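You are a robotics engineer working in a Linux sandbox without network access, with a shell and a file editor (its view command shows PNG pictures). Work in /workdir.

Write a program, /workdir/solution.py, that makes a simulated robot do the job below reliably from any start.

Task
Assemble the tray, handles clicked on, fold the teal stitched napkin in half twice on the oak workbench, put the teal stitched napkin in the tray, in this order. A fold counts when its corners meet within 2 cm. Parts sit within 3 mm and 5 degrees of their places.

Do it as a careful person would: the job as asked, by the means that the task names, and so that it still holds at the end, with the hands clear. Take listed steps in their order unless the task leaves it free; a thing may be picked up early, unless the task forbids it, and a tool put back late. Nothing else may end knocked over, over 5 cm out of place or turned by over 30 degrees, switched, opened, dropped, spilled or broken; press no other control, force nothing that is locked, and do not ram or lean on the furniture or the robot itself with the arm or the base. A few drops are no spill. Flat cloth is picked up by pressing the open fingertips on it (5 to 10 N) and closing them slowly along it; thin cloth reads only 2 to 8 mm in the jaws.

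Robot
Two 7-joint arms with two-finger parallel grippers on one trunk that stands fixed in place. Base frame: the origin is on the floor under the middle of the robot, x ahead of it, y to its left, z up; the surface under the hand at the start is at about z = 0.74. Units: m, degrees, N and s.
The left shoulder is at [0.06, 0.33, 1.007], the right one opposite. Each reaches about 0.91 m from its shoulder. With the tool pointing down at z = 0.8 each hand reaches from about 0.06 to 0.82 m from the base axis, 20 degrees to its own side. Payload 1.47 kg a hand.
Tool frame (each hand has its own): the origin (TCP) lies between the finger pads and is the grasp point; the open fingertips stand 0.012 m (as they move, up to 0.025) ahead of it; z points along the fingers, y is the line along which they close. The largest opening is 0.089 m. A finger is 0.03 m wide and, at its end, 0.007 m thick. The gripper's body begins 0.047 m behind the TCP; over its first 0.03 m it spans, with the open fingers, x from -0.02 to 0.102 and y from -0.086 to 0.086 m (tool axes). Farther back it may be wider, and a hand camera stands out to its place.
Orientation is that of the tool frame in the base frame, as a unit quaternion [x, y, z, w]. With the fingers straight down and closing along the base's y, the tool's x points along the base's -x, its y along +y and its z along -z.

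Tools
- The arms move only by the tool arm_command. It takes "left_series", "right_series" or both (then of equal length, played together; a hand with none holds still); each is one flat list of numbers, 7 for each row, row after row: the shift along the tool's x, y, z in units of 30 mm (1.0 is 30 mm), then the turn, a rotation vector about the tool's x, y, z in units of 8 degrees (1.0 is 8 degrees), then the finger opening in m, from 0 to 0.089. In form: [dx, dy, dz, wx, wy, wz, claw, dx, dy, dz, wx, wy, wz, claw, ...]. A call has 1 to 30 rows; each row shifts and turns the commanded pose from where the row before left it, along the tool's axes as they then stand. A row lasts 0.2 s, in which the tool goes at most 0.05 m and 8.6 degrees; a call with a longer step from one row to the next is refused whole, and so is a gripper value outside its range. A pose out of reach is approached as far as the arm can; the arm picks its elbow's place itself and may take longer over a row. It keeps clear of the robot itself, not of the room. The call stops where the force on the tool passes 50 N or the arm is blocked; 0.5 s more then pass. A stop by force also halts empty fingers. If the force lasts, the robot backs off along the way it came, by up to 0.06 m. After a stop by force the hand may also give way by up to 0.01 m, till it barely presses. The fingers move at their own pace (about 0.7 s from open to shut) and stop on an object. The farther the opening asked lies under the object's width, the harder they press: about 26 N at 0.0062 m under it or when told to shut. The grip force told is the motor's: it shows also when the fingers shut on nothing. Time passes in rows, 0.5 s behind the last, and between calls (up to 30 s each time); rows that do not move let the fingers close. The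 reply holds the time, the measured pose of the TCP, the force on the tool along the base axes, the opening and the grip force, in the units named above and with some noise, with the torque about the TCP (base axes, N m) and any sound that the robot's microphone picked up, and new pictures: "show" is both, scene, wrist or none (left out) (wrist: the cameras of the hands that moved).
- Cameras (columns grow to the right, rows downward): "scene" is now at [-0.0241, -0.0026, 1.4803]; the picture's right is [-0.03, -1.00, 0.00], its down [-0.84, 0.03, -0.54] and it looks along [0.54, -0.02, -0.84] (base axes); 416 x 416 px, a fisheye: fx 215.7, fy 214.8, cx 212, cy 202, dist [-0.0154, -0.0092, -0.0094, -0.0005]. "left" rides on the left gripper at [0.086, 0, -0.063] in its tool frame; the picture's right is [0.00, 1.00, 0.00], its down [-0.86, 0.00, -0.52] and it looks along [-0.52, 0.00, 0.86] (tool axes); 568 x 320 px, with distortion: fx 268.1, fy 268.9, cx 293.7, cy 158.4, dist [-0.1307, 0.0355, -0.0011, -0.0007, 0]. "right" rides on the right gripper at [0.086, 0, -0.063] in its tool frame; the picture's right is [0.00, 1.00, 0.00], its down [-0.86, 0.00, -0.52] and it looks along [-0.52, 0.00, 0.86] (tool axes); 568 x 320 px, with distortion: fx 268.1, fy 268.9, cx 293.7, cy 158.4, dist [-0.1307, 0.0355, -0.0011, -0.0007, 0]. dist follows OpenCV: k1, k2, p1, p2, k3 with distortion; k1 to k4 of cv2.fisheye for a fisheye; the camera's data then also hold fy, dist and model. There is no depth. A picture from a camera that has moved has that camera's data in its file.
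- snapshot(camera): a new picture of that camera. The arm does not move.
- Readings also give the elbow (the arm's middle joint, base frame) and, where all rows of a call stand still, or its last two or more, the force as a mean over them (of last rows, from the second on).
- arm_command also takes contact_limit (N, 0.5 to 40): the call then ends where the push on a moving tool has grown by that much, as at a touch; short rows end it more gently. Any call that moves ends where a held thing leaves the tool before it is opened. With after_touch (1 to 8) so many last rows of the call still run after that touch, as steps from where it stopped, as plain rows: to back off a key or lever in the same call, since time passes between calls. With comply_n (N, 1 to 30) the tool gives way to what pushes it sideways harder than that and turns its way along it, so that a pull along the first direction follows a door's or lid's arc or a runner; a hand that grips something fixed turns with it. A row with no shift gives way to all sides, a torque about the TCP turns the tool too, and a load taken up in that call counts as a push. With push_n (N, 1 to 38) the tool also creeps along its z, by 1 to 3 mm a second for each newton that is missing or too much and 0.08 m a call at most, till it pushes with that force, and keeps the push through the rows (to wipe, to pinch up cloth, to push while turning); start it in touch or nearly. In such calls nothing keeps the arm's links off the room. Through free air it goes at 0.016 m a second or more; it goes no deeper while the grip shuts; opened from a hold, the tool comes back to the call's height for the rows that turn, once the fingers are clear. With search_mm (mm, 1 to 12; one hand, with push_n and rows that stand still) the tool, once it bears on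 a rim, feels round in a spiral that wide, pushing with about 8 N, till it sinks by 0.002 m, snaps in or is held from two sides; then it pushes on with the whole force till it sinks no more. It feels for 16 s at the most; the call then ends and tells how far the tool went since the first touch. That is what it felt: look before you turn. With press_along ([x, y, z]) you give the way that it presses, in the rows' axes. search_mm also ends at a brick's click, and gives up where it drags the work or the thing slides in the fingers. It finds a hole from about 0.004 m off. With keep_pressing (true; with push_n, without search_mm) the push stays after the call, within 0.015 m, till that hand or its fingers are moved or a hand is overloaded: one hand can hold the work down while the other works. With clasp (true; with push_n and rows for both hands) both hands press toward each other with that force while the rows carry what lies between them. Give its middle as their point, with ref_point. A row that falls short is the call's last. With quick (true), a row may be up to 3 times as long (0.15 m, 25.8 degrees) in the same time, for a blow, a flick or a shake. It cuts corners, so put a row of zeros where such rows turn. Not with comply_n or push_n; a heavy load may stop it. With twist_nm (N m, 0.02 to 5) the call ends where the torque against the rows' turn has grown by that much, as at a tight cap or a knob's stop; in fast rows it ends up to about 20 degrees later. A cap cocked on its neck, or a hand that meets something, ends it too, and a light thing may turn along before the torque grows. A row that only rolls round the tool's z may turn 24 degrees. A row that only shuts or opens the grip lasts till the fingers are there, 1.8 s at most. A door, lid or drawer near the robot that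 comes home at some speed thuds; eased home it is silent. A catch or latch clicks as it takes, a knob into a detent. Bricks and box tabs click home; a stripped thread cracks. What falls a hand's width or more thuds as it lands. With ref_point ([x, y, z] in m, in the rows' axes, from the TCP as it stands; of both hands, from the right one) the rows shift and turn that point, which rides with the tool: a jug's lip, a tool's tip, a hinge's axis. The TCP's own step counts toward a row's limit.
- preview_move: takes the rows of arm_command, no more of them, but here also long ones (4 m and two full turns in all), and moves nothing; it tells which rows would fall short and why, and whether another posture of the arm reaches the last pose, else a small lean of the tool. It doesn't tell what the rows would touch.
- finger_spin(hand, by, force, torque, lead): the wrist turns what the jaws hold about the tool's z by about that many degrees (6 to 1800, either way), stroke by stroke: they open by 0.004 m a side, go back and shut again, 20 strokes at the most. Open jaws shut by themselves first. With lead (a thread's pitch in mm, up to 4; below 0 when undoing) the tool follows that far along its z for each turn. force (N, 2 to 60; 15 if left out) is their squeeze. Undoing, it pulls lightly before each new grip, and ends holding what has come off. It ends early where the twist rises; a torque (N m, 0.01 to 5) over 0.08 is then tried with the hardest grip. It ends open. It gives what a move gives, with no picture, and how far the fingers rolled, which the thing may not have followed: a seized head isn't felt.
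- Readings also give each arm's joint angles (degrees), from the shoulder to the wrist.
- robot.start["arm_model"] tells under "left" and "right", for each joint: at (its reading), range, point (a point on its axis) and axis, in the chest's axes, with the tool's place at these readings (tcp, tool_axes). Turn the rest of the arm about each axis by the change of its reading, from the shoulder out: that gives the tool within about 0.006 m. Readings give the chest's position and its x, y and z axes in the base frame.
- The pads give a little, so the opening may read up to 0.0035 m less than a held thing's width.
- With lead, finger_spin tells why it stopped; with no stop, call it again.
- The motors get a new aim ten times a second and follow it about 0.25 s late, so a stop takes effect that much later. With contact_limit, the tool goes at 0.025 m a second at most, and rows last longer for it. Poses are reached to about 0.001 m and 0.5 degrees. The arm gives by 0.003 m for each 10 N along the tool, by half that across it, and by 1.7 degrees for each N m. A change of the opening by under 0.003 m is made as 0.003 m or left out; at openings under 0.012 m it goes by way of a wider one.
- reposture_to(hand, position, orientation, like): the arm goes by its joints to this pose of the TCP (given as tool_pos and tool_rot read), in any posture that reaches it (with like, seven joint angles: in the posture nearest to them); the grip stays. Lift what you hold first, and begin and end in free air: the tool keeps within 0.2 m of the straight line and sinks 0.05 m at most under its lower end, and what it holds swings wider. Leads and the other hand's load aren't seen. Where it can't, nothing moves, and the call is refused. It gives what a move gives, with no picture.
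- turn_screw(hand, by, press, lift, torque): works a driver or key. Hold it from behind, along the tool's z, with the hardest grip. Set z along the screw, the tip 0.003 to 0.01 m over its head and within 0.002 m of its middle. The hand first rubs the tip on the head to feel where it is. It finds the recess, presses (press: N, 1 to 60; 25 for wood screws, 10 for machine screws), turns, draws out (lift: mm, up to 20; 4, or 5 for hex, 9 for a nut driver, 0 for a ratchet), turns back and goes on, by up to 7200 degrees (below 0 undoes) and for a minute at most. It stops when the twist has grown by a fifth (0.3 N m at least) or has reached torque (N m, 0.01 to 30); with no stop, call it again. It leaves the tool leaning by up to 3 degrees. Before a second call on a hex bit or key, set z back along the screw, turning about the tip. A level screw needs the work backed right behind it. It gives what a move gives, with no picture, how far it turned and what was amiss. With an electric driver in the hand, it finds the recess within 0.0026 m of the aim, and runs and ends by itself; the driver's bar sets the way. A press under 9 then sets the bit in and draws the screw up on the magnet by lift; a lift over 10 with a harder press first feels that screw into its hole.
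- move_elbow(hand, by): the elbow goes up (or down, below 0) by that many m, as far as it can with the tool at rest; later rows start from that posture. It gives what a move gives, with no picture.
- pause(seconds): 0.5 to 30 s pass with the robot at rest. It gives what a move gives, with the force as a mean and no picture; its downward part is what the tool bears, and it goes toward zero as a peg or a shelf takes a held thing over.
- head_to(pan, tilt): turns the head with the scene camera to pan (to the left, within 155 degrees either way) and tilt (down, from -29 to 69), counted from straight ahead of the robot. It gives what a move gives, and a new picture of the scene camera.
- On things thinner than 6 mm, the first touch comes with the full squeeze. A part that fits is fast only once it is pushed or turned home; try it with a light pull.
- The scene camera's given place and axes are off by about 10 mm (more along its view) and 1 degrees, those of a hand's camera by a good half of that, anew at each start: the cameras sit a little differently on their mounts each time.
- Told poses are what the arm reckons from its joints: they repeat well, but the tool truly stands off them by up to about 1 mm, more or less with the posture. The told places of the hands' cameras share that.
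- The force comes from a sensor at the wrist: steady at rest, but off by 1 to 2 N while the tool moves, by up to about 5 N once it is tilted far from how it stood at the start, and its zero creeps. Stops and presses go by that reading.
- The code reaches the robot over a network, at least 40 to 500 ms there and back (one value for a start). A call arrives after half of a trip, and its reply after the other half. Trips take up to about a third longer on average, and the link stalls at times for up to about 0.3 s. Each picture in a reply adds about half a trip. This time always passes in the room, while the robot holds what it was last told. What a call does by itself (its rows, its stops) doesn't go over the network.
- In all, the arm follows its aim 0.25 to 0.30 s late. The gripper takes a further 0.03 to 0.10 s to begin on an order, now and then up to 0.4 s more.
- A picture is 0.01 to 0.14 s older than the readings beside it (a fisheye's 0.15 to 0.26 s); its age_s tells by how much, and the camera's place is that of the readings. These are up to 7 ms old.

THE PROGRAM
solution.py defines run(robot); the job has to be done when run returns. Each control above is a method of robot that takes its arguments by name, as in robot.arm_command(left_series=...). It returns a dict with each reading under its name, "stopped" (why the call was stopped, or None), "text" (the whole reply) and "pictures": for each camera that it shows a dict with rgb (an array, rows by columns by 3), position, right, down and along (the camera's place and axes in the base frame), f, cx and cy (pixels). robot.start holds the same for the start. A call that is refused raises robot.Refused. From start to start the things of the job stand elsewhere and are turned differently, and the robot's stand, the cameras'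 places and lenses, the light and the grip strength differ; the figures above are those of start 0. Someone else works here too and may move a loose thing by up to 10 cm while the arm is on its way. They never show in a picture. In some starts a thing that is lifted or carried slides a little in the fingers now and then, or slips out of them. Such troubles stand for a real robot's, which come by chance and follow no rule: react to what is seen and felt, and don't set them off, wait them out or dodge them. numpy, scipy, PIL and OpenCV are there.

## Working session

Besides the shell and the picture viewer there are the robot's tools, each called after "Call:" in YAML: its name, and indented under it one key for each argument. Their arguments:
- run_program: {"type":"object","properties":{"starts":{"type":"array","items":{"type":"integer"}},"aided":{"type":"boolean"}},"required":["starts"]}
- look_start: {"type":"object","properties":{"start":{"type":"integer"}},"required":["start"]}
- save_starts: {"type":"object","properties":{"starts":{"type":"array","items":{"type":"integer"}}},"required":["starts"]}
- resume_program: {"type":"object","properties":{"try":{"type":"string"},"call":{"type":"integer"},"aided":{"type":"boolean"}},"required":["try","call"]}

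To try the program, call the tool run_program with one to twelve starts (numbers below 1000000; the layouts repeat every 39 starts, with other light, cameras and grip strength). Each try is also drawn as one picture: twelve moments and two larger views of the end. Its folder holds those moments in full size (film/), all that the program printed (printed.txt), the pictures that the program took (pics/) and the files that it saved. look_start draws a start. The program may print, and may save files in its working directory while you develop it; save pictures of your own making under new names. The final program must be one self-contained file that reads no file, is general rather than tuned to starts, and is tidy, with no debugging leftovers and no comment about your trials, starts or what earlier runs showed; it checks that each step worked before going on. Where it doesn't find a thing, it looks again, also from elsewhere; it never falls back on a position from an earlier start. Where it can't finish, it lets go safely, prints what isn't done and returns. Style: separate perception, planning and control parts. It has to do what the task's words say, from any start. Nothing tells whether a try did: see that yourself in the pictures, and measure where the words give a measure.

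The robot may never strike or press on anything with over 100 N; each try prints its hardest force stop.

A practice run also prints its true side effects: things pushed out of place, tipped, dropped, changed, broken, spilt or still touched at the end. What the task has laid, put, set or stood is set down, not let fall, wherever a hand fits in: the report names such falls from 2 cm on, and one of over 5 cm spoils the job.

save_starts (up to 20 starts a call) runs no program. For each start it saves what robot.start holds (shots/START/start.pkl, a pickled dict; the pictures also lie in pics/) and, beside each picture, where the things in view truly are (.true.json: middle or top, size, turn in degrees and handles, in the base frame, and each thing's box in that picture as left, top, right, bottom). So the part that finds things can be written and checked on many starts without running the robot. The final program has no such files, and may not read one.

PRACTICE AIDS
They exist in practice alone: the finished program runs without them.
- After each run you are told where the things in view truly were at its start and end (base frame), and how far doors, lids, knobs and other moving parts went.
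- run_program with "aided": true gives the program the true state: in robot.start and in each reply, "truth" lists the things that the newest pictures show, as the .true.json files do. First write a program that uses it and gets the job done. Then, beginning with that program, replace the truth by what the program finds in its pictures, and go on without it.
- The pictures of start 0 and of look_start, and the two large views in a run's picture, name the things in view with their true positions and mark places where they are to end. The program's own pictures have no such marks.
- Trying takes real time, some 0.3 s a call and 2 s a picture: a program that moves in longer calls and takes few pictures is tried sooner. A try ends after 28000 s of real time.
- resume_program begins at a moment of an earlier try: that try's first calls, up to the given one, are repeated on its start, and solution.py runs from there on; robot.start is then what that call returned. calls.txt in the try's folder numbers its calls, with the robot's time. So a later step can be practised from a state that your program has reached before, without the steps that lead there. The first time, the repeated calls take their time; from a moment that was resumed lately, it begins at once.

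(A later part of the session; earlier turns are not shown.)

```bash
cd /workdir && cat src/20_camera.py src/50_control.py
```

```text
# ======================================================================================
# Perception: cameras and general fitting
# ======================================================================================
class Lens:
    """What is learnt about one camera: how it sits on its mount and how it renders the bench."""

    def __init__(self):
        self.error = np.zeros(6)
        self.bench_colour = None


class View:
    """One picture, with the mapping between its pixels and the base frame."""

    def __init__(self, picture, lens, opening=None):
        self.lens, self.data, self.opening = lens, picture, opening
        u, _, vt = np.linalg.svd(np.array([picture["right"], picture["down"], picture["along"]]).T)
        self.told = Pose(picture["position"], u @ vt)
        self.tool = self.told @ CAMERA_SEAT.inv()
        self.fingers = [] if opening is None else finger_boxes(self.tool, opening)
        self.rgb = picture["rgb"].astype(np.float32)
        self.height, self.width = self.rgb.shape[:2]
        self.wood = cv2.GaussianBlur(self.rgb @ np.float32([0.5, 0.5, 0.0]), (0, 0), 0.6)
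        self.logs = np.log(cv2.GaussianBlur(self.rgb, (0, 0), 0.7) + 3.0)
        if lens.bench_colour is None:
            self.learn_bench_colour()

    def learn_bench_colour(self):
        """The bench is the commonest warm colour on the level where it stands."""
        grid = np.mgrid[0.3:0.95:0.01, -0.8:0.6:0.01].reshape(2, -1).T
        pixels = self.project(np.c_[grid, np.full(len(grid), BENCH_LEVEL)])
        column, row = pixels[self.inside(pixels)].astype(int).T
        colours = self.logs[row, column]
        colours = colours[colours[:, 1] > np.percentile(colours[:, 1], 30)]
        tints = np.diff(colours, axis=1)
        support = (length(tints[:, None] - tints[None, ::5]) < 0.05).sum(1) * (tints.sum(1) < -0.15)
        self.lens.bench_colour = np.median(colours[length(tints - tints[np.argmax(support)]) < 0.05], axis=0)

    def colours(self):
        """Redness, blueness and brightness of each pixel, as log ratios to the bench's."""
        red, green, blue = np.moveaxis(self.logs - self.lens.bench_colour, -1, 0)
        return red - green, blue - green, green

    def pose(self, error=None):
        return self.told.nudged(self.lens.error if error is None else error)

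    @property
    def eye(self):
        return self.pose().p

    def _to_pixels(self, q):
        d = self.data
        k = d["dist"]
        depth = np.maximum(q[..., 2], 1e-3)
        x, y = q[..., 0] / depth, q[..., 1] / depth
        r2 = x * x + y * y
        if d["model"] == "fisheye":
            r = np.sqrt(r2) + 1e-12
            t = np.arctan(r)
            scale = t * (1 + k[0] * t ** 2 + k[1] * t ** 4 + k[2] * t ** 6 + k[3] * t ** 8) / r
            u, v = x * scale, y * scale
        else:
            bounded = np.minimum(r2, 3.0)
            scale = 1 + bounded * (k[0] + bounded * (k[1] + bounded * k[4]))
            u = x * scale + 2 * k[2] * x * y + k[3] * (r2 + 2 * x * x)
            v = y * scale + k[2] * (r2 + 2 * y * y) + 2 * k[3] * x * y
        return np.stack([u * d["f"] + d["cx"], v * d["fy"] + d["cy"]], -1)

    def project(self, points, error=None):
        return self._to_pixels(self.pose(error).inv()(points))

    def rays(self, pixels):
        """Directions (base frame) in which the camera sees these pixels."""
        pixels = np.asarray(pixels, float)
        q = np.zeros(pixels.shape[:-1] + (3,)) + Z
        for _ in range(20):
            q[..., :2] += (pixels - self._to_pixels(q)) / self.data["f"]
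        return unit(q @ self.pose().R.T)

    def on_level(self, pixels, z):
        rays = self.rays(pixels)
        return self.eye + rays * ((z - self.eye[2]) / np.minimum(rays[..., 2], -1e-3))[..., None]

    def pixels_per_metre(self, point):
        return self.data["f"] / max(self.pose().inv()(point)[2], 0.02)

    def inside(self, pixels, border=2):
        return ((pixels[..., 0] > border) & (pixels[..., 0] < self.width - 1 - border)
                & (pixels[..., 1] > border) & (pixels[..., 1] < self.height - 1 - border))

    def sees(self, points, solids=()):
        return self.inside(self.project(points), 4) & ~hidden_by([*solids, *self.fingers], self.eye, points)

    def silhouette(self, box):
        mask, points = np.zeros((self.height, self.width), np.uint8), box.skin(0.05)
        pixels = self.project(points[self.pose().inv()(points)[:, 2] > 0.01])
        if len(pixels):
            cv2.fillConvexPoly(mask, cv2.convexHull(np.round(pixels).astype(np.int32)), 1)
        return mask

    def from_above(self, image, centre, half, step, blank=0.0):
        """The image as it would look from straight above: rows along x, columns along y."""
        ticks = np.arange(-half, half + step / 2, step)
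        points = centre + ticks[:, None, None] * X + ticks[None, :, None] * Y
        pixels = self.project(points).astype(np.float32)
        flat = cv2.remap(image.astype(np.float32), pixels[..., 0], pixels[..., 1], cv2.INTER_LINEAR)
        return np.where(self.sees(points), flat, np.float32(blank)), points


def sample(image, pixels):
    return map_coordinates(image, [pixels[..., 1], pixels[..., 0]], order=1, mode="nearest")


def ramp(values, zero, one):
    return np.clip((values - zero) / (one - zero), 0.0, 1.0)


def grown(mask, pixels):
    return cv2.dilate(mask.astype(np.uint8), np.ones((2 * pixels + 1,) * 2)) > 0


def softened(residuals, scale):
    """Residuals whose squares grow slowly beyond `scale`, so that false matches count little."""
    return np.sign(residuals) * scale * np.sqrt(np.log1p((residuals / scale) ** 2))


class Edges:
    """Points on a thing's edges, with each edge's direction and the way off its bright face."""

    def __init__(self, segments, spacing=4 * MM):
        points, along, outward = [], [], []
        for a, b, out in segments:
            a, b = np.array(a) * MM, np.array(b) * MM
            count = max(3, int(round(length(b - a) / spacing)) + 1)
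            points += list(np.linspace(a, b, count))
            along += [unit(b - a)] * count
            outward += [out] * count
        self.points, self.along, self.outward = (np.array(v, float) for v in (points, along, outward))

    def match(self, view, pose, span, solids=()):
        """Look across each visible edge for the step down in brightness.

        Gives the matched model points, the picture's normals there, the pixels found and
        how many points were looked for.
        """
        keep = view.sees(pose(self.points + 0.5 * MM * self.outward), solids)
        world = pose(self.points[keep])
        pixels = view.project(world)
        tangent = view.project(world + 1e-4 * self.along[keep] @ pose.R.T) - pixels
        normal = unit(np.c_[-tangent[:, 1], tangent[:, 0]])
        away = view.project(world + 1e-4 * self.outward[keep] @ pose.R.T) - pixels
        normal *= np.sign((away * normal).sum(1))[:, None]
        offsets = np.arange(-span - 1.0, span + 1.01, 0.25)
        line = pixels[:, None] + offsets[None, :, None] * normal[:, None]
        beside = np.c_[normal[:, 1], -normal[:, 0]][:, None]
        profile = sum(sample(view.wood, line + k * beside) for k in (-1, 0, 1)) / 3
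        drop, offsets = profile[:, :-6] - profile[:, 6:], offsets[3:-3]
        best = np.clip(np.argmax(drop * np.exp(-0.35 * (offsets / span) ** 2), axis=1), 1, len(offsets) - 2)
        rows = np.arange(len(best))
        a, b, c = drop[rows, best - 1], drop[rows, best], drop[rows, best + 1]
        found = offsets[best] + 0.25 * np.clip(0.5 * (a - c) / np.minimum(a - 2 * b + c, -1e-6), -1, 1)
        good = (b > 3.0) & (np.abs(found) < span)
        return self.points[keep][good], normal[good], (pixels + found[:, None] * normal)[good], len(rows)

    def fit(self, views, guess, doubt, solids=lambda pose: (), spans=(9, 5, 2.5, 2)):
        """The pose near the guess whose edges fit the views, and the share of edges that are found.

        `doubt` tells how far off the guess may be, along and about its own axes.
        """
        scale, x = np.r_[np.array(doubt[:3]) * MM, np.radians(doubt[3:])], np.zeros(6)
        for span in spans:
            pose = guess.nudged(x * scale)
            matches = [self.match(view, pose, span, solids(pose)) for view in views]

            def misfit(x):
                return np.concatenate([edge_misfit(view, guess.nudged(x * scale), match)
                                       for view, match in zip(views, matches)])
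            x = least_squares(lambda x: np.r_[softened(misfit(x), span / 4) / 0.5, x], x, max_nfev=8).x
        return guess.nudged(x * scale), (np.abs(misfit(x)) < 1.0).sum() / max(sum(m[3] for m in matches), 20)

    def fit_near(self, views, guess, doubt, solids, radius, spacing=6 * MM):
        """The best fit from starts all round the guess, the nearest first, up to one that leaves no doubt."""
        ticks = np.arange(-(radius // spacing), radius // spacing + 1) * spacing
        best = guess, 0.0
        for x, y in sorted(itertools.product(ticks, ticks), key=length):
            best = max(best, self.fit(views, guess @ Pose([x, y, 0.0]), doubt, solids), key=lambda fit: fit[1])
            if best[1] > 0.78:
                break
        return best


def edge_misfit(view, pose, match, error=None):
    points, normal, pixels, _ = match
    return ((view.project(pose(points), error) - pixels) * normal).sum(1)


def placed(points, positions, axes):
    """Model points as they lie under each of many poses."""
    return np.einsum("nij,kj->nki", axes, points, optimize=True) + positions[:, None]


def search_poses(score, positions, axes, shift, angle, keep=60, rounds=8, brood=30):
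    """Improve the best of many random poses by ever smaller random steps; best first."""
    scores = np.concatenate([score(positions[k:k + 4000], axes[k:k + 4000]) for k in range(0, len(axes), 4000)])
    for size in 0.75 ** np.arange(rounds):
        best = np.argsort(-scores)[:keep]
        positions, axes = np.repeat(positions[best], brood, 0), np.repeat(axes[best], brood, 0)
        steps = RANDOM.normal(size=(len(axes), 6)) * size * (np.arange(len(axes)) % brood > 0)[:, None]
        positions = positions + np.einsum("nij,nj->ni", axes, steps[:, :3] * shift)
        axes = axes @ Rotation.from_rotvec(steps[:, 3:] * angle, degrees=True).as_matrix()
        scores = score(positions, axes)
        winners = scores.reshape(-1, brood).argmax(1) + brood * np.arange(len(best))
        positions, axes, scores = positions[winners], axes[winners], scores[winners]
    return [Pose(positions[k], axes[k]) for k in np.argsort(-scores)]


# ======================================================================================
# Control
# ======================================================================================
SAG = 0.02  # how far a held part may slide down in the fingers unnoticed


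class Link:
    """The robot's controls, and what it last told."""

    def __init__(self, robot):
        self.robot, self.readings, self.arms, self.heard = robot, dict(robot.start), [], ""

    def call(self, control, **arguments):
        try:
            reply = getattr(self.robot, control)(**arguments)
        except self.robot.Refused as refusal:
            raise Mishap(f"{control} was refused: {refusal}") from None
        self.readings.update(reply)
        self.heard = reply.get("heard", "")
        for arm in self.arms:
            arm.follow_load(reply["stopped"] or "")
        return reply

    def play(self, rows_of, **options):
        """Run each hand's rows, all together. Tells whether they ended at a touch."""
        count = len(next(iter(rows_of.values())))
        for first in range(0, count, 30):
            series = {f"{arm.hand}_series": np.ravel(rows[first:first + 30]).tolist() for arm, rows in rows_of.items()}
            reply = self.call("arm_command", **series, **options)
            stopped = reply["stopped"] or ""
            if "as much as was asked" in stopped:
                return True
            if stopped:
                raise Mishap(stopped)
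        return False

    def move(self, goals_of, step=0.045, rest=0, tries=1, **options):
        """Take each hand through its goals, in step with the other; tells whether that ended at a touch."""
        paths = {arm: [arm.pose] for arm in goals_of}
        for goals in zip(*goals_of.values()):
            count = max(len(arm.reach.between(paths[arm][-1], goal, step)) for arm, goal in zip(paths, goals))
            for arm, goal in zip(paths, goals):
                paths[arm] += arm.reach.between(paths[arm][-1], goal, step, count)
        touched = self.play({arm: arm.rows(path) + arm.still(rest) for arm, path in paths.items()}, **options)
        if touched or "push_n" in options or all(arm.is_at(path[-1]) for arm, path in paths.items()):
            return touched
        if not tries:
            raise FellShort("the arm fell short of a pose")
        return self.move({arm: path[-1:] for arm, path in paths.items()}, step, rest, tries - 1, **options)


class FellShort(Mishap):
    pass


class Arm:
    """One arm with its gripper and its camera."""

    def __init__(self, link, hand):
        self.link, self.hand = link, hand
        self.reach, self.lens = Reach(link.readings, hand), Lens()
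        self.opening = min(WIDE_OPEN, self.width)
        self.load = self.grasp = None
        link.arms.append(self)

    def read(self, name):
        return self.link.readings[f"{self.hand}_{name}"]

    @property
    def pose(self):
        return Pose(self.read("tool_pos"), Rotation.from_quat(self.read("tool_rot")).as_matrix())

    @property
    def force(self):
        return np.array(self.read("force"))

    @property
    def width(self):
        return self.read("grip_width")

    @property
    def is_wound_up(self):
        return abs(self.read("joint angles")[2]) > 60

    def is_at(self, goal):
        return length(goal.p - self.pose.p) < 0.012 and length(rotation_vector(goal.R @ self.pose.R.T)) < 0.06

    def boxes(self):
        return finger_boxes(self.pose, self.width) + body_boxes(self.pose)

    def outline(self, sag=0.0):
        """Points on the gripper and on the part that it holds, were that to slide down by `sag`, in the tool frame."""
        points = gripper_outline(round(max(self.opening, self.width), 3))
        if not self.load:
            return points
        held = self.grasp.tool.inv()(self.load.outline)
        return np.r_[points, held, held - sag * self.pose.R[2]]

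    def take_load(self, part, grasp):
        self.load, self.grasp, part.held = part, grasp, True

    def give_up_load(self):
        part, self.load = self.load, None
        part.held = any(arm.load is part for arm in self.link.arms)

    def follow_load(self, stopped):
        """Keep the held part's pose up to date, and notice when it is gone."""
        if self.load:
            part = self.load
            part.pose = self.pose @ self.grasp.tool.inv()
            if "left the tool" in stopped or self.width < self.grasp.width / 2:
                self.give_up_load()
                if not part.held:
                    part.pose = part.pose.raised(BENCH_LEVEL + 0.015 - part.middle[2])
                raise Mishap(f"a {part.kind} slipped out of the fingers")

    def rows(self, path):
        changes = [a.inv() @ b for a, b in zip(path, path[1:])]
        return [[*(change.p / 0.03), *(np.degrees(rotation_vector(change.R)) / 8.0), self.opening] for change in changes]

    def still(self, count):
        return [[0.0] * 6 + [self.opening]] * count

    def move(self, *goals, **options):
        return self.link.move({self: goals}, **options)

    def line_up(self, goal):
        """Go to the goal and take out what is left of the error across the bench."""
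        for _ in range(3):
            self.move(goal, step=0.012, rest=2)
            if np.abs(goal.p - self.pose.p)[:2].max() < 0.55 * MM:
                break

    def feel_towards(self, goal, force, step=3 * MM):
        """Go slowly towards the goal; tells whether the tool touched something on the way."""
        return self.move(goal, step=step, contact_limit=force)

    def press_down(self, force, *goals, rest=4, step=0.5 * MM):
        """Push straight down with the force, while sliding through the goals if there are any."""
        self.move(*goals, step=step, rest=rest, push_n=force, press_along=(self.pose.R.T @ -Z).tolist())

    def grip(self, opening):
        self.opening = float(np.clip(opening, 0.0, WIDE_OPEN))
        self.link.play({self: self.still(1)})

    def reposture(self, goal):
        """Go to the pose with the elbow up and the wrist in the middle of its range."""
        like = np.clip(self.reach.angles(goal), *self.reach.limits.T)
        self.link.call("reposture_to", hand=self.hand, position=goal.p.tolist(),
                       orientation=Rotation.from_matrix(goal.R).as_quat().tolist(), like=like.tolist())

    def look(self):
        picture = self.link.call("snapshot", camera=self.hand)["pictures"][self.hand]
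        return View(picture, self.lens, self.width)


class Workplace:
    """Both arms and the head at the bench, with what is known to stand on it."""

    def __init__(self, robot):
        self.link = Link(robot)
        self.left, self.right = Arm(self.link, "left"), Arm(self.link, "right")
        self.head_lens, self.kit = Lens(), None

    def other(self, arm):
        return self.right if arm is self.left else self.left

    def solids(self, without=None):
        return self.kit.solids(without) if self.kit else []

    def parking(self, arm):
        return Pose([0.48, 0.52 * np.sign(arm.reach.shoulder[1]), BENCH_LEVEL + 0.24], tool_axes(0))

    def park(self, arm):
        self.travel(arm, self.parking(arm))

    def travel(self, arm, goal, rest=0):
        """Go to the goal clear of everything."""
        solids = self.solids(arm.load) + self.other(arm).boxes()
        if not arm.load and arm.is_wound_up:
            self.unwind(arm)
        try:
            arm.move(*plan_route(arm.reach, arm.pose, goal, arm.outline(SAG), solids), rest=rest)
        except FellShort:
            if arm.load:
                raise
            self.unwind(arm)
            arm.move(*plan_route(arm.reach, arm.pose, goal, arm.outline(), solids), rest=rest)

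    def unwind(self, arm):
        """Rise into free air and bring the elbow back up."""
        high = Pose(at_level(arm.pose.p, max(arm.pose.p[2], BENCH_LEVEL + 0.2)), arm.pose.R)
        try:
            arm.move(high)
        except FellShort:
            pass
        outward = at_level(arm.pose.p - arm.reach.shoulder, 0.0)
        above = arm.reach.shoulder + unit(outward) * np.clip(length(outward), 0.4, 0.6)
        arm.reposture(Pose(at_level(above, high.p[2]), tool_axes(heading(outward))))

    def look_at(self, arm, target, distance, facing=None, slant=0.0, aside=0.0):
        facing = heading(target - arm.reach.shoulder) if facing is None else facing
        arm.opening = arm.opening if arm.load else WIDE_OPEN
        pose = plan_view(arm.reach, arm.outline(SAG), self.solids(arm.load), target, distance, facing, slant, aside)
        self.travel(arm, pose, rest=2)
        return arm.look()

    def look_twice(self, arm, target, distance, facing=None, slant=0.0):
        """Two views of the target, from its left and its right."""
        return [self.look_at(arm, target, distance, facing, slant, way * 0.27 * distance) for way in (-1, 1)]

    def overview(self, pan=0.0, tilt=55.0):
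        self.link.call("head_to", pan=pan, tilt=tilt)
        self.link.call("pause", seconds=0.5)
        return View(self.link.call("snapshot", camera="scene")["pictures"]["scene"], self.head_lens)
```

```bash
cd /workdir && cat src/60_tray.py
```

```text
# ======================================================================================
# The job: keeping track of the kit
# ======================================================================================
class Scout:
    """Finds the kit and its parts with the right hand's camera, and finds them again when they have moved."""

    def __init__(self, place):
        self.place, self.arm = place, place.right
        self.bench = None

    @property
    def kit(self):
        return self.place.kit

    def find_kit(self, attempt):
        self.place.park(self.arm)
        view = self.place.overview(pan=(-5, -25, 15)[attempt % 3])
        pose = spot_kit(view, np.array([0.68, -0.05, 0.0]), 0.3, np.arange(-180.0, 180.0, 4.0))
        if pose is None:
            raise Mishap("the tray kit is not in sight")
        self.place.kit, self.bench = Kit(pose), free_bench(view, BENCH_LEVEL)
        middle, ahead = pose(Z * Kit.FLOOR), heading(pose.p - self.arm.reach.shoulder)
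        views = [self.place.look_at(self.arm, middle, distance, ahead + turned, slant)
                 for distance, turned, slant in ((0.29, -100, -20), (0.2, -20, -10), (0.24, 70, 0))]
        pose, share = calibrate(views, self.kit, (30, 30, 0.25, 5))
        if share < 0.5:
            raise Mishap("the tray's base was not made out")
        self.place.kit = Kit(pose)

    def calibrate_left(self, attempt):
        left = self.place.left
        self.place.park(self.arm)
        middle, ahead = self.kit.pose(Z * Kit.FLOOR), heading(self.kit.pose.p - left.reach.shoulder)
        views = [self.place.look_at(left, middle, distance, ahead + turned + 10 * attempt, slant)
                 for distance, turned, slant in ((0.3, 35, 5), (0.2, -25, -10))]
        self.place.park(left)
        pose, share = calibrate(views, self.kit, (0.3, 0.3, 0.1, 0.1))
        if share < 0.5 or length(pose.p - self.kit.pose.p) > 4 * MM:
            self.find_kit(attempt)
            raise Mishap("the left hand did not make out the tray's base")

    def track_tray(self, views, radius=7 * MM):
        """Update the tray's place from these views; tells whether they show it about where it was."""
        pose, share = fit_tray(views, self.kit, radius)
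        if share > 0.6:
            self.kit.move_to(pose)
        return share > 0.6

    def locate_tray(self):
        for attempt in range(3):
            views = self.place.look_twice(self.arm, self.kit.pose(Z * Kit.FLOOR), 0.26)
            if self.track_tray(views, 0.02):
                return
            self.place.park(self.arm)
            view = self.place.overview(pan=(-5, -25, 15)[attempt])
            pose = spot_kit(view, self.kit.pose.p, 0.2, self.kit.pose.yaw + np.arange(-60.0, 61.0, 2.0))
            if pose:
                self.kit.move_to(pose)
                self.bench = free_bench(view, BENCH_LEVEL)
        raise Mishap("the tray is not in sight")

    def is_in_tray(self, part):
        return np.abs(self.kit.pose.inv()(part.middle)[:2]).max() < 0.1

    def locate(self, part):
        measure, search = ((self.measure_handle, self.search_for_handle) if part.kind == "handle"
                           else (self.measure_side, self.search_for_side))
        if not measure(part):
            believed = self.kit.pose
            self.locate_tray()
            if length(self.kit.pose.p - believed.p) < 5 * MM or not measure(part):
                search(part)

    def measure_side(self, side):
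        """Look along the top of a side that stands; tells whether it was found."""
        if side.pose.tilt > 25 or side.pose.p[2] > self.kit.level + 0.035:
            return False
        top = side.pose(Z * 0.034)
        outward = heading(top - self.arm.reach.shoulder)
        facing = min((side.pose.yaw, side.pose.yaw + 180), key=lambda f: abs(wrap(f - outward)))
        views = self.place.look_twice(self.arm, top, 0.21, facing, -5)
        if self.is_in_tray(side) and not self.track_tray(views):
            return False
        pose, share = fit_standing_side(views, side, self.kit)
        is_found = share > 0.6 and all(length(pose.p - other.pose.p) > 8 * MM for other in self.kit.sides if other is not side)
        if is_found:
            side.pose = pose
        return is_found

    def search_for_side(self, side):
        """Look where the side was last, then where it may have got to."""
        lost_at = at_level(side.middle, self.kit.level)
        places = [lost_at, self.kit.pose([0.0, -0.2, 0.0]), self.kit.pose([0.0, 0.0, 0.0]), lost_at - 0.2 * X,
                  self.kit.pose([-0.2, -0.2, 0.0]), self.kit.pose([0.0, -0.45, 0.0])]
        for target in places:
            for distance in (0.36, 0.27):
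                views = self.place.look_twice(self.arm, target, distance, slant=6)
                views.append(self.place.look_at(self.arm, target, distance, slant=-22))
                pose, score = find_side(views, side, self.kit)
                if score < 0.12:
                    break
                target = pose(side.centre)
            if score > 0.2:
                side.pose = pose
                if pose.tilt < 10:
                    self.measure_side(side)
                return
        raise Mishap(f"a {side.kind} is not in sight")

    def measure_handle(self, handle, near=None):
        """Look closely at a handle from two or more sides; tells whether it was found."""
        near = handle.middle if near is None else near
        others = [other.pose for other in self.kit.handles if other is not handle]
        for _ in range(3):
            views = self.place.look_twice(self.arm, near, 0.19)
            if self.is_in_tray(handle):
                self.track_tray(views)
            pose = find_handle(views, near, self.kit, others, handle)
            if pose is None:
                views.append(self.place.look_at(self.arm, near, 0.19, slant=-25))
                pose = find_handle(views, near, self.kit, others, handle)
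            if pose is None:
                break
            handle.pose = self.kit.settled(handle, pose)
            if length(handle.middle - near) < 0.017:
                return True
            near = handle.middle
        return False

    def search_for_handle(self, handle):
        lost_at, others = handle.middle, [other for other in self.kit.handles if other is not handle]
        for shift in ((0, 0), (-0.15, 0.1), (-0.15, -0.2), (0.1, 0.15), (0.1, -0.2)):
            view = self.place.look_at(self.arm, at_level(lost_at + [*shift, 0.0], self.kit.level), 0.36)
            for point in spot_handles(view, self.kit.level + 8 * MM):
                if all(length((point - other.middle)[:2]) > 0.04 for other in others) and self.measure_handle(handle, point):
                    return
        raise Mishap("a handle is not in sight")

    def find_handles(self):
        """Look over the board and round it until both handles are known."""
        for target, distance, turned in (((0, -0.2), 0.36, 0), ((-0.08, -0.36), 0.3, 25), ((0.08, -0.3), 0.3, -25),
                                         ((0, 0), 0.36, 0), ((-0.2, -0.15), 0.36, 0), ((0, -0.55), 0.36, 0)):
            if len(self.kit.handles) == 2:
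                return
            view = self.place.look_at(self.arm, self.kit.pose([*target, 0.0]), distance, self.kit.pose.yaw + turned)
            for point in spot_handles(view, self.kit.level + 8 * MM):
                if len(self.kit.handles) < 2 and all(length((point - h.middle)[:2]) > 0.045 for h in self.kit.handles):
                    handle = Part("handle", Pose(point - Z * 17 * MM))
                    self.kit.handles.append(handle)
                    if not self.measure_handle(handle, point):
                        self.kit.handles.remove(handle)


# ======================================================================================
# The job: the tray
# ======================================================================================
class TrayBuilder:
    """Fits the four sides and the two handles; the right hand does the fitting."""

    ATTEMPTS = 12
    # Where a part rests on the tray just beside its place: along it, inwards and up (mm).
    PERCH = {"plain side": (0, 20, 4), "notched side": (8, 20, 34), "handle": (28, 4, 18)}
    CROSS = [(0, 0), (1.2, 0), (-1.2, 0), (0, 1.2), (0, -1.2), (1.2, 1.2), (-1.2, -1.2), (1.2, -1.2), (-1.2, 1.2),
             (2.4, 0), (-2.4, 0)]
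    TRIALS = {"plain side": [(0, 0), (0, 0)], "notched side": CROSS, "handle": CROSS[:5]}

    def __init__(self, place, scout):
        self.place, self.scout, self.arm, self.helper = place, scout, place.right, place.left

    @property
    def kit(self):
        return self.place.kit

    # ---- the steps --------------------------------------------------------------------
    def survey(self):
        for arm in (self.helper, self.arm):
            arm.reposture(self.place.parking(arm))
        self.retry(self.scout.find_kit)
        self.retry(self.scout.calibrate_left)
        self.scout.find_handles()

    def fit_sides(self):
        self.retry(self.fit_loose_sides)

    def fit_handles(self):
        for seat in Kit.SEATS:
            self.scout.find_handles()
            loose = [handle for handle in self.kit.handles if not handle.fitted]
            if not loose:
                raise Failed("a handle was not found")
            handle = min(loose, key=lambda h: h.pose.tilt)
            handle.place = seat
            self.retry(lambda _: self.fit(handle))

    def inspect(self):
        """Make sure that the walls still stand, with brass on both seats."""
        self.scout.locate_tray()
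        view = self.place.look_at(self.arm, self.kit.pose(Z * Kit.FLOOR), 0.28)
        spots = spot_handles(view, self.kit.level + Kit.WALL_TOP + 5 * MM)
        if not all(any(length((spot - self.kit.pose(seat.p))[:2]) < 0.02 for spot in spots) for seat in Kit.SEATS):
            raise Failed("a handle is not in its place")

    def retry(self, step):
        """Try a step until it works, setting down what is held after each mishap."""
        for attempt in range(self.ATTEMPTS):
            try:
                self.come_clear()
                return step(attempt)
            except Mishap as mishap:
                print(f"Mishap: {mishap}.")
                reason = mishap
        raise Failed(reason)

    def come_clear(self):
        """Empty both hands and bring the left one out of the way."""
        if self.helper.load and self.arm.load:
            self.release(self.helper)
        for arm in (self.helper, self.arm):
            if arm.load:
                self.put_aside(arm)
            if arm is self.helper and length(arm.pose.p - self.place.parking(arm).p) > 0.05:
                arm.move(arm.pose.shifted(-0.05 * arm.pose.R[:, 2]))
                self.place.park(arm)

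    def fit_loose_sides(self, _):
        """Until a notched side locks them, the plain ones count as loose."""
        locked = self.kit.sides[2].fitted
        for side in self.kit.sides:
            side.fitted &= locked
        for side in self.kit.sides:
            if not side.fitted:
                for handle in self.kit.handles:
                    self.clear_away(handle, side)
                self.fit(side)

    def clear_away(self, handle, side):
        """Take a handle off the base, unless it is hard to get at and not yet in the side's way."""
        def is_on_base():
            return np.abs(self.kit.pose.inv()(handle.pose(handle.outline))[:, :2]).max(1).min() < 0.105

        for _ in range(4):
            if not is_on_base():
                return
            if (keeps_clear(handle.pose(handle.outline), side.boxes(self.kit.pose @ side.place), 0.012)
                    and not plan_loose_grasp(self.arm.reach, handle, self.place.solids(handle))):
                return
            self.scout.locate(handle)
            if is_on_base():
                self.stand_up(handle)
        raise Mishap("a handle stays on the tray's base")

    def fit(self, part):
        for _ in range(5):
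            self.scout.locate(part)
            if part.clicked or part.kind != "handle" and self.is_home(part):
                part.pose, part.fitted = self.kit.pose @ part.place, True
                return
            plan = plan_fitting(self.arm.reach, part, self.kit.pose @ part.place, self.place.solids(part))
            if not plan:
                self.stand_up(part)
            elif self.is_nearly_at(part, plan[1]):
                self.reseat(part, *plan)
            else:
                self.insert(part, *plan)
        raise Mishap(f"a {part.kind} did not stay in its place")

    def is_home(self, side):
        off = (self.kit.pose @ side.place).inv() @ side.pose
        play = (2.6, 3.5, 2) if side.kind == "plain side" else (2.4, 2.4, 2)
        return np.all(np.abs(off.p) / MM < play) and off.tilt < 1.5 and abs(off.R[1, 0]) < 0.07

    @staticmethod
    def is_nearly_at(part, goal):
        """Whether a plain side has its foot in its groove, or a handle rests on its seat."""
        off = goal.inv() @ part.pose
        play = {"plain side": (15, 2.5, 2.5), "notched side": (0, 0, 0), "handle": (2.4, 2.4, 3)}[part.kind]
        return np.all(np.abs(off.p) / MM < play) and abs(off.yaw) < 4

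    # ---- handling ---------------------------------------------------------------------
    def take(self, arm, part, grasp):
        tool = part.pose @ grasp.tool
        arm.opening = grasp.opening
        above = tool.shifted(-0.035 * tool.R[:, 2] if part.pose.tilt > 10 else Z * 0.035)
        self.place.travel(arm, above, rest=1)
        if arm.feel_towards(tool, 6, 5 * MM) and length(arm.pose.p - tool.p) > 4 * MM:
            arm.move(above)
            raise Mishap(f"the fingers met something on the way to a {part.kind}")
        arm.grip(0.0)
        if abs(arm.width - grasp.width) > 3.5 * MM:
            arm.grip(grasp.opening)
            arm.move(above)
            raise Mishap(f"the fingers missed a {part.kind}")
        off = tool.inv() @ arm.pose
        grasp.tool = grasp.tool.nudged(np.r_[off.p * [1, 0, 1], rotation_vector(off.R) * Y])
        arm.take_load(part, grasp)

    def carry(self, arm, pose):
        self.place.travel(arm, pose @ arm.grasp.tool, rest=2)

    def set_down(self, arm, pose):
        """Lower the held part on to what is under the pose and leave it there."""
        self.carry(arm, pose.raised(SAG + 5 * MM))
        arm.feel_towards((pose @ arm.grasp.tool).raised(-8 * MM), 3, 2 * MM)
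        self.release(arm)

    def release(self, arm):
        arm.give_up_load()
        arm.grip(arm.grasp.opening)
        arm.move(arm.pose.raised(0.055))

    def put_aside(self, arm, axes=None):
        """Set the held part down on the free bench, turned as it is or as the axes tell."""
        part = arm.load
        laid = Pose(part.pose.p, part.pose.R if axes is None else axes)
        lowest = (laid @ arm.grasp.tool)(arm.outline())[:, 2].min()
        self.set_down(arm, laid.shifted(plan_spot(self.scout.bench, self.kit, part) - at_level(laid(part.centre), lowest)))

    def stand_up(self, part):
        """Stand a part that lies on the free bench, or at least bring it to where that is easier."""
        plan = plan_loose_grasp(self.arm.reach, part, self.place.solids(part))
        if plan is None:
            self.drag(part)
            return
        grasp, passable = plan
        self.take(self.arm, part, grasp)
        if not passable:
            self.put_aside(self.arm, turn(Z, 180 - heading(part.pose.R[:, 2])) @ part.pose.R)
            return
        held, second = plan_handover(part, grasp, plan_spot(self.scout.bench, self.kit, part))
        self.carry(self.arm, held)
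        self.hand_over(part, second)
        self.put_aside(self.helper, turn(Z, held.yaw))
        self.place.park(self.helper)

    def drag(self, part):
        """Draw a part into the open under the shut fingertips."""
        tool, shift = plan_drag(self.arm.reach, part, self.kit)
        self.arm.grip(0.0)
        self.place.travel(self.arm, tool.raised(0.025))
        if not self.arm.feel_towards(tool.raised(-6 * MM), 3):
            raise Mishap(f"the fingers missed a {part.kind}")
        self.arm.press_down(4, self.arm.pose.shifted(shift), rest=0, step=3 * MM)
        self.arm.move(self.arm.pose.raised(0.04))
        part.pose = part.pose.shifted(shift)

    def hand_over(self, part, grasp):
        """Pass the part from the right hand to the left."""
        tool = part.pose @ grasp.tool
        ready = tool.shifted(-0.06 * tool.R[:, 2])
        self.helper.opening = grasp.opening
        self.place.travel(self.helper, ready.shifted([0.0, 0.04, 0.0]))
        self.helper.move(ready, rest=2)
        if part.kind == "handle":
            views = [self.helper.look(), self.arm.look()]
            pose, share, _ = fit_handle([BrassPatch(view, part.middle, self.arm.boxes()) for view in views], part.pose)
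            if share > 0.7:
                self.arm.grasp.tool, tool = pose.inv() @ self.arm.pose, pose @ grasp.tool
        self.helper.move(tool.shifted(-0.04 * tool.R[:, 2]))
        self.helper.feel_towards(tool, 6, 5 * MM)
        self.helper.grip(0.0)
        if abs(self.helper.width - grasp.width) > 3 * MM:
            self.helper.grip(grasp.opening)
            raise Mishap(f"the left hand missed a {part.kind}")
        self.helper.take_load(part, grasp)
        self.arm.give_up_load()
        self.arm.grip(self.arm.grasp.opening)
        self.arm.move(self.arm.pose.shifted(-0.05 * self.arm.pose.R[:, 2]), self.arm.pose.shifted([0.0, -0.16, 0.08]))

    # ---- fitting ----------------------------------------------------------------------
    def insert(self, part, grasp, goal):
        """Take the part and lower it into its place; where it catches, lift it and try just beside."""
        goal, (along, inwards, up) = self.kit.pose.inv() @ goal, np.array(self.PERCH[part.kind]) * MM
        inward, hover = -unit(at_level(goal.p, 0.0)), up + 6 * MM
        self.take(self.arm, part, grasp)
        self.sight(goal.shifted(0.02 * inward + Z * (hover + SAG)))
        lengthwise = max((goal.R[:, 0], -goal.R[:, 0]), key=lambda way: way @ self.kit.pose.inv()(self.arm.reach.shoulder))
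        self.sound(self.kit.pose @ goal.shifted(along * lengthwise + inwards * inward + up * Z))
        home = self.kit.pose @ goal @ grasp.tool
        for shift in self.TRIALS[part.kind]:
            aim = home.shifted(part.pose.upright().R[:, :2] @ shift * MM)
            self.arm.line_up(aim.raised(hover))
            gap = self.lower(part, aim)
            if gap < (4 if part.kind == "handle" else 9) * MM:
                if part.kind == "handle":
                    self.click(part)
                self.release(self.arm)
                return
            self.arm.move(self.arm.pose.raised(hover - gap), step=0.012)
        raise Mishap(f"a {part.kind} did not go home")

    def reseat(self, part, grasp, goal):
        """Set a part right without lifting it out."""
        self.take(self.arm, part, grasp)
        if part.kind == "handle":
            self.click(part)
        else:
            self.arm.line_up((goal @ grasp.tool).raised(MM))
            self.arm.press_down(3)
        self.release(self.arm)

    def sight(self, pose):
        """Hold the part at this pose of the tray's frame, and measure the tray from there."""
        for _ in range(2):
            self.carry(self.arm, self.kit.pose @ pose)
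            if self.scout.track_tray([self.arm.look()]):
                return
            self.scout.locate_tray()
        self.carry(self.arm, self.kit.pose @ pose)

    def sound(self, perch):
        """Touch the held part down on the perch, to learn how low it hangs in the fingers."""
        arm, tool = self.arm, perch @ self.arm.grasp.tool
        arm.move(tool.raised(SAG + 6 * MM), rest=1)
        if not arm.feel_towards(tool.raised(-6 * MM), 3):
            raise Mishap("the tray was not felt under the held part")
        arm.grasp.tool = arm.grasp.tool.raised(arm.pose.p[2] - tool.p[2])
        arm.move(arm.pose.raised(7 * MM), step=0.012)

    def lower(self, part, home):
        """Lower the held part as far as it goes; gives how far it stays above its place."""
        def gap():
            return self.arm.pose.p[2] - home.p[2]

        along, across, _ = part.pose.upright().R.T
        for _ in range(5):
            self.arm.feel_towards(self.arm.pose.raised(-gap() - 3 * MM), 5)
            caught_at = gap()
            self.arm.press_down(8 if caught_at < 9 * MM else 5)
            if gap() < (4 if part.kind == "handle" else 2) * MM or gap() > 0.025:
                break
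            if gap() < caught_at - 2 * MM:
                continue
            on_rim = caught_at < (14 if part.kind == "handle" else 9) * MM
            walls_may_tip = not on_rim and not self.kit.sides[2].fitted
            if not self.slide_in(across if on_rim else along, (1.5, -3, 1.5) if walls_may_tip else (2, -4, 6, -8, 4)):
                break
        return gap()

    def slide_in(self, way, strokes):
        """Slide the held part to and fro (mm) under a light push; tells whether it sank."""
        level = self.arm.pose.p[2]
        for stroke in strokes:
            self.arm.press_down(3, self.arm.pose.shifted(way * stroke * MM), rest=2)
            if self.arm.pose.p[2] < level - 1.5 * MM:
                return True
        return False

    def click(self, handle):
        """Press ever harder until the handle snaps on, or slides in the fingers."""
        level = self.arm.pose.p[2]
        for force in (17, 21, 25, 29, 34):
            self.arm.press_down(force, rest=3)
            handle.clicked = "snap" in self.place.link.heard
            if handle.clicked or self.arm.pose.p[2] < level - 6 * MM:
                return
```

```bash
cd /workdir && cat src/40_plan.py src/90_run.py
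```

```text
# ======================================================================================
# Planning: what an arm can reach, where it looks from, how it grips and which way it goes
# ======================================================================================
class Reach:
    """One arm's kinematics."""

    WRIST_BACK, WRIST_OFFSET, STRETCH = 0.247, 0.076, 0.6485

    def __init__(self, readings, hand):
        model = readings["arm_model"][hand]
        chest = Pose(readings["chest position"], np.array(readings["chest axes"]).T)
        self.points, self.axes = chest(model["point"]), unit(model["axis"]) @ chest.R.T
        self.shoulder, self.zero_angles = self.points[0], np.radians(model["at"])
        self.zero_tool = chest @ Pose(model["tcp"], np.array(model["tool_axes"]).T)
        self.limits = np.array(model["range"], float)

    def to_wrist(self, pose):
        return pose.p - self.WRIST_BACK * pose.R[:, 2] - self.shoulder

    def spare(self, pose):
        """How much farther the arm could stretch at this pose of the tool."""
        v = self.to_wrist(pose)
        along = v @ pose.R[:, 2]
        return self.STRETCH - np.hypot(along, np.sqrt(max(v @ v - along ** 2, 0.0)) - self.WRIST_OFFSET)

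    def roll(self, pose):
        """The tool's turn away from facing straight out from the shoulder."""
        return wrap(self._split(pose.R)[0] - heading(self.to_wrist(pose)))

    @staticmethod
    def _split(R):
        """Axes as (facing, lean): the upright tool's heading and the turn that leans it."""
        axis = np.array([R[1, 2], -R[0, 2], 0.0])
        lean = unit(axis) * np.arctan2(length(axis), -R[2, 2])
        return heading(rotation(lean).T @ R[:, 0]), lean

    def _forward(self, angles):
        frame, points, axes = Pose(), [], []
        for point, axis, angle in zip(self.points, self.axes, angles - self.zero_angles):
            points.append(frame(point))
            axes.append(frame.R @ axis)
            R = rotation(axis * angle)
            frame = frame @ Pose(point - R @ point, R)
        return frame @ self.zero_tool, np.array(points), np.array(axes)

    def angles(self, goal):
        """Joint angles for the pose with the elbow straight up, whatever the joints' limits."""
        angles = np.radians([heading(self.to_wrist(goal)), 20.0, 0.0, 110.0, 0.0, 50.0, -self.roll(goal)])
        for _ in range(40):
            tool, points, axes = self._forward(angles)
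            error = np.r_[goal.p - tool.p, 0.3 * rotation_vector(goal.R @ tool.R.T)]
            if length(error) < 2 * MM:
                break
            jacobian = np.r_[np.cross(axes, tool.p - points).T, 0.3 * axes.T] * [1, 1, 0, 1, 1, 1, 1]
            step = jacobian.T @ np.linalg.solve(jacobian @ jacobian.T + 1e-4 * np.eye(6), error)
            angles = angles + step * min(1.0, 0.3 / max(np.abs(step).max(), 1e-9))
        return np.degrees(angles)

    def nearly_allows(self, pose):
        return self.spare(pose) > 3 * MM and abs(self.roll(pose)) < 150

    def allows(self, pose):
        if not self.nearly_allows(pose):
            return False
        angles = self.angles(pose)
        return bool(np.all((angles > self.limits[:, 0] + 1) & (angles < self.limits[:, 1] - 1)) and abs(angles[6]) < 155)

    def between(self, a, b, step, count=1):
        """Poses from a (left out) to b; the wrist goes the way round that keeps it in range."""
        (facing, lean_a), (facing_b, lean_b) = self._split(a.R), self._split(b.R)
        swing = self.roll(b) - self.roll(a)
        swing += wrap(facing_b - facing - swing)
        angle = abs(swing) + np.degrees(length(lean_b - lean_a))
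        count = int(max(count, np.ceil(length(b.p - a.p) / step), np.ceil(angle / 8.0)))
        return [Pose(a.p + t * (b.p - a.p), rotation(lean_a + t * (lean_b - lean_a)) @ tool_axes(facing + t * swing))
                for t in np.arange(1, count + 1) / count]

    def leaned_in(self, pose, about, spare=0.012):
        """The pose, leaned about a point towards the shoulder as far as the reach needs."""
        axis = np.cross(Z, at_level(self.shoulder - about, 0.0))
        for degrees in range(0, 60, 4):
            leaned = pose.turned(axis, degrees, about)
            if self.spare(leaned) > spare:
                break
        return leaned


def plan_view(reach, outline, solids, target, distance, facing, slant=0.0, aside=0.0):
    """A pose from which the hand camera looks at the target; `slant` tips its view towards `facing`."""
    sight, axes = unit(CAMERA_SEAT.R[:, 2] + 0.12 * X), tool_axes(facing, slant + 25.0)
    for farther in np.arange(0.0, 0.2, 0.015):
        pose = Pose(target - axes @ (CAMERA_SEAT.p + sight * (distance + farther) + aside * Y), axes)
        pose = reach.leaned_in(pose, target)
        if keeps_clear(pose(outline), solids, 0.02):
            break
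    return pose


def plan_route(reach, start, goal, outline, solids, margin=8 * MM):
    """Waypoints to the goal: straight if that is clear, else over what is in the way, as low as may be."""
    def clear(a, b):
        return all(keeps_clear(pose(outline), solids, margin) for pose in [a] + reach.between(a, b, 0.015))

    if clear(start, goal):
        return [goal]
    for rise in np.arange(0.0, 0.16, 0.012):
        level = max(start.p[2], goal.p[2]) + rise
        up, over = (Pose(at_level(pose.p, level), pose.R) for pose in (start, goal))
        if clear(up, over):
            break
    return [up, over, goal]


class Grasp:
    """How a part is gripped: the tool's pose in its frame, the width between the jaws, and their opening before."""

    def __init__(self, tip, axes, width, opening):
        self.tool = Pose(tip - axes[:, 2] * fingertip_depth(width), axes)
        self.width, self.opening = width, opening

    def has_room(self, pose, solids):
        """Whether the gripper, open and shut, is clear of the solids with the part at this pose."""
        tool = pose @ self.tool
        return all(keeps_clear(tool(gripper_outline(opening)), solids, MM) for opening in (self.width, self.opening))

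    def covers(self, points):
        """The share of these points of the part that lie between the pads."""
        local = self.tool.inv()(points)
        return np.mean((np.abs(local[:, 0]) < 14.5 * MM) & (local[:, 2] < fingertip_depth(self.width) - 0.7 * MM))


def top_grasp(part, offset, facing=0.0, lean=0.0, low=None):
    """A grip across the part's thickness from over its top; `low` is the height of the fingertips on it."""
    low = low or (2.5 * MM if part.kind == "handle" else 12 * MM)
    tip = [offset, 0.0, low + 0.015 * abs(np.sin(np.radians(lean)))]
    return Grasp(tip, tool_axes(facing, lean), part.thickness, part.thickness + 0.02)


def plan_fitting(reach, part, place, solids):
    """A grasp with which the part can be taken as it stands and put in its place, and the pose to put it at."""
    if part.pose.tilt > (25 if part.kind == "handle" else 50):
        return None
    is_side = part.kind != "handle"
    offsets = (0.0, -0.02, 0.02, -0.04, 0.04, -0.06, 0.06) if is_side else (0.0,)
    lows = (12 * MM, 21 * MM) if is_side else (2.5 * MM, 7 * MM)
    options = []
    for offset, facing, lean, low in itertools.product(offsets, (0, 180), range(-16, 49, 8), lows):
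        grasp = top_grasp(part, offset, facing, lean, low)
        pick = part.pose @ grasp.tool
        if not (reach.nearly_allows(pick) and reach.nearly_allows(pick.raised(0.05))):
            continue
        for goal, tilt in itertools.product((place, place.reversed()), (0, -3, 3, -5, 5) if part.kind == "plain side" else (0,)):
            goal = goal.turned(goal.R[:, 0], tilt)
            put = goal @ grasp.tool
            if reach.nearly_allows(put) and reach.nearly_allows(put.raised(0.06)):
                stretch = max(0.02 - min(reach.spare(pick), reach.spare(put)), 0.0)
                cost = (abs(offset) / 0.02 + abs(lean) / 16 + abs(tilt) / 2 + 3 * (low > lows[0]) + stretch / 0.008
                        + (reach.roll(pick) / 90) ** 2 + (reach.roll(put) / 90) ** 2)
                options.append((cost, grasp, goal))
    for _, grasp, goal in sorted(options, key=lambda option: option[0])[:150]:
        if all(grasp.has_room(pose, solids) and reach.allows(pose @ grasp.tool) for pose in (part.pose, goal)):
            return grasp, goal
    return None


def holds(part):
    """Pairs of faces by which a part can be gripped: their middle, half extent, direction and distance (mm)."""
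    if part.kind == "handle":
        return [(7 * Z, (0, 4.5, 6.5), X, 44), (17.7 * Z, (9, 0.3, 0), Z, 35.5), (7 * Z, (9, 0, 6), Y, 10)]
    return ([(17 * Z + x * X, (9, 2.5, 0), Z, 34) for x in (0, -72, 72)]
            + [(z * Z + x * X, (9, 0, 7), Y, 6) for x in (0, -45, 45) for z in (8, 26)])


def can_be_passed_on(part, closing, axes, centre):
    """Whether a grip leaves the other hand room to take the part from over its top."""
    if part.kind == "handle":
        return closing is X and axes[2, 0] < 0 and -0.12 < axes[2, 2] < 0.45
    return closing is Z and abs(axes[0, 2]) < 0.3 and centre @ axes[:, 0] > -1


def plan_loose_grasp(reach, part, solids):
    """The best grasp on a part that lies anyhow and whether it can be handed over from it, or None."""
    down, options = -part.pose.R[2], []
    grid = np.array(list(itertools.product((-1, -0.33, 0.33, 1), repeat=3)))
    for (centre, extent, closing, width), spin, skew, way in itertools.product(
            holds(part), (0, -12, 12, -25, 25, -38, 38), (0, -6, 6), (-1, 1)):
        if abs(closing @ down) > 0.7:
            continue
        approach = turn(closing, spin) @ unit(down - (down @ closing) * closing)
        axes = np.c_[np.cross(way * closing, approach), way * closing, approach] @ turn(X, skew)
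        tool = part.pose @ Grasp(centre * MM, axes, width * MM, None).tool
        if not (reach.allows(tool) and reach.spare(tool.raised(0.04)) > 8 * MM):
            continue
        passable = can_be_passed_on(part, closing, axes, centre)
        faces = [(centre + side * closing * width / 2 + grid * extent) * MM for side in (-1, 1)]
        for depth, aside, slack in itertools.product(np.arange(-3.0, 8.0, 1.2), (0, -5, 5, -10, 10, -15, 15), (20, 9)):
            grasp = Grasp((centre + axes @ [aside, 0.0, depth]) * MM, axes, width * MM, (width + slack) * MM)
            covered = min(grasp.covers(face) for face in faces)
            cost = (abs(spin) / 15 + abs(skew) / 5 + abs(aside) / 8 + (20 - slack) / 8 + depth / 10 + 5 * (1 - covered)
                    + 3 * abs(closing @ down) + abs(centre[0]) / 50 + 5 * (not passable))
            if covered > 0.3:
                options.append((cost, grasp, passable))
    for _, grasp, passable in sorted(options, key=lambda option: option[0]):
        if grasp.has_room(part.pose, solids):
            return grasp, passable
    return None


def plan_drag(reach, part, kit):
    """Where shut fingertips press on a part that can't be gripped, and the shift that gives it more room."""
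    points, uprights = part.pose(part.outline), kit.uprights(part)
    steps = [floor for floor in kit.floors() if floor.high[2] > points[:, 2].min() + 3 * MM
             and floor.distance(at_level(points.mean(0), floor.high[2])) > 0.02]

    def room(shift):
        return min(box.distance(points + shift).min() for box in uprights + steps)

    def worth(shift):
        far = length((part.middle + shift - reach.shoulder)[:2])
        return min(room(shift), 0.035) - 0.3 * max(far - 0.66, 0.33 - far, 0.0) - 0.1 * length(shift)

    shifts = [direction(way) * distance for way in range(0, 360, 20) for distance in (0.02, 0.04, 0.07, 0.11)]
    shifts = [shift for shift in shifts
              if all(room(shift * t) > min(room(0.0) - MM, 2 * MM) for t in np.linspace(0.1, 1.0, 10))]
    spots = [(0, 7), (0, 14), (-12, 7), (12, 7)] if part.kind == "handle" else [(0, 17), (-50, 17), (50, 17)]
    for shift, (x, z), turned in itertools.product(sorted(shifts, key=worth, reverse=True)[:6], spots, (0, -45, 45, -90, 90)):
        spot = part.pose([x * MM, 0.0, z * MM])
        spot[2] = points[length((points - spot)[:, :2]) < 9 * MM, 2].max()
        tool = Pose(spot + Z * fingertip_depth(0.0), tool_axes(heading(spot - reach.shoulder) + turned))
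        tool = reach.leaned_in(tool, spot)
        if all(reach.allows(pose) and keeps_clear(pose(gripper_outline(0.0)), uprights, 2 * MM)
               for pose in (tool, tool.shifted(shift / 2), tool.shifted(shift))):
            return tool, shift
    raise Mishap(f"there is no room to get at a {part.kind}")


def plan_handover(part, grasp, spot):
    """Where the right hand holds the part out, and the left hand's grasp on it there."""
    held = Pose(spot + Z * 0.06, turn(X, -0.55 * angle_between(-grasp.tool.R[:, 2], Z)))
    held = max((held, held.reversed()), key=lambda pose: (pose @ grasp.tool).p[2] - pose(part.centre)[2])
    if part.kind == "handle":
        return held, top_grasp(part, 0.0, 0 if held.R[0, 0] > 0 else 180, low=4 * MM)
    away = -np.sign(grasp.tool.R[0, 0])
    offset = grasp.tool(Z * 0.024)[0] + away * 0.07
    return held, top_grasp(part, offset, 0 if away > 0 else 180, low=14 * MM)


def plan_spot(bench, kit, part):
    """A free place on the bench that both hands reach with ease."""
    points, room = bench
    needed = 0.07 if part.kind == "handle" else 0.125
    for other in kit.parts:
        if other is not part:
            room = np.minimum(room, length((points - other.middle)[:, :2]) - (0.02 if other.kind == "handle" else 0.1))
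    cost = length((points[:, :2] - [0.42, -0.06]) * [1.5, 1.0]) + 10 * np.maximum(needed - room, 0.0)
    return at_level(points[np.argmin(cost)], kit.level)


# ======================================================================================
# The job as a whole
# ======================================================================================
def run(robot):
    place = Workplace(robot)
    scout = Scout(place)
    tray, napkin = TrayBuilder(place, scout), NapkinFolder(place, scout)
    steps = [("looking over the bench", tray.survey), ("fitting the tray's sides", tray.fit_sides),
             ("clicking the handles on", tray.fit_handles), ("folding the napkin twice", napkin.fold),
             ("putting the napkin in the tray", napkin.put_in_tray), ("checking the tray", tray.inspect)]
    try:
        while steps:
            steps[0][1]()
            steps.pop(0)
        print("Done: the tray is assembled and the folded napkin lies in it.")
    except (Failed, Mishap) as reason:
        print(f"Stopped: {reason}. Not done: {', '.join(name for name, _ in steps)}.")
    for wind_down in (napkin.let_go, tray.come_clear, lambda: place.park(place.right)):
        try:
            wind_down()
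        except Mishap as mishap:
            print(f"While letting go: {mishap}.")
```

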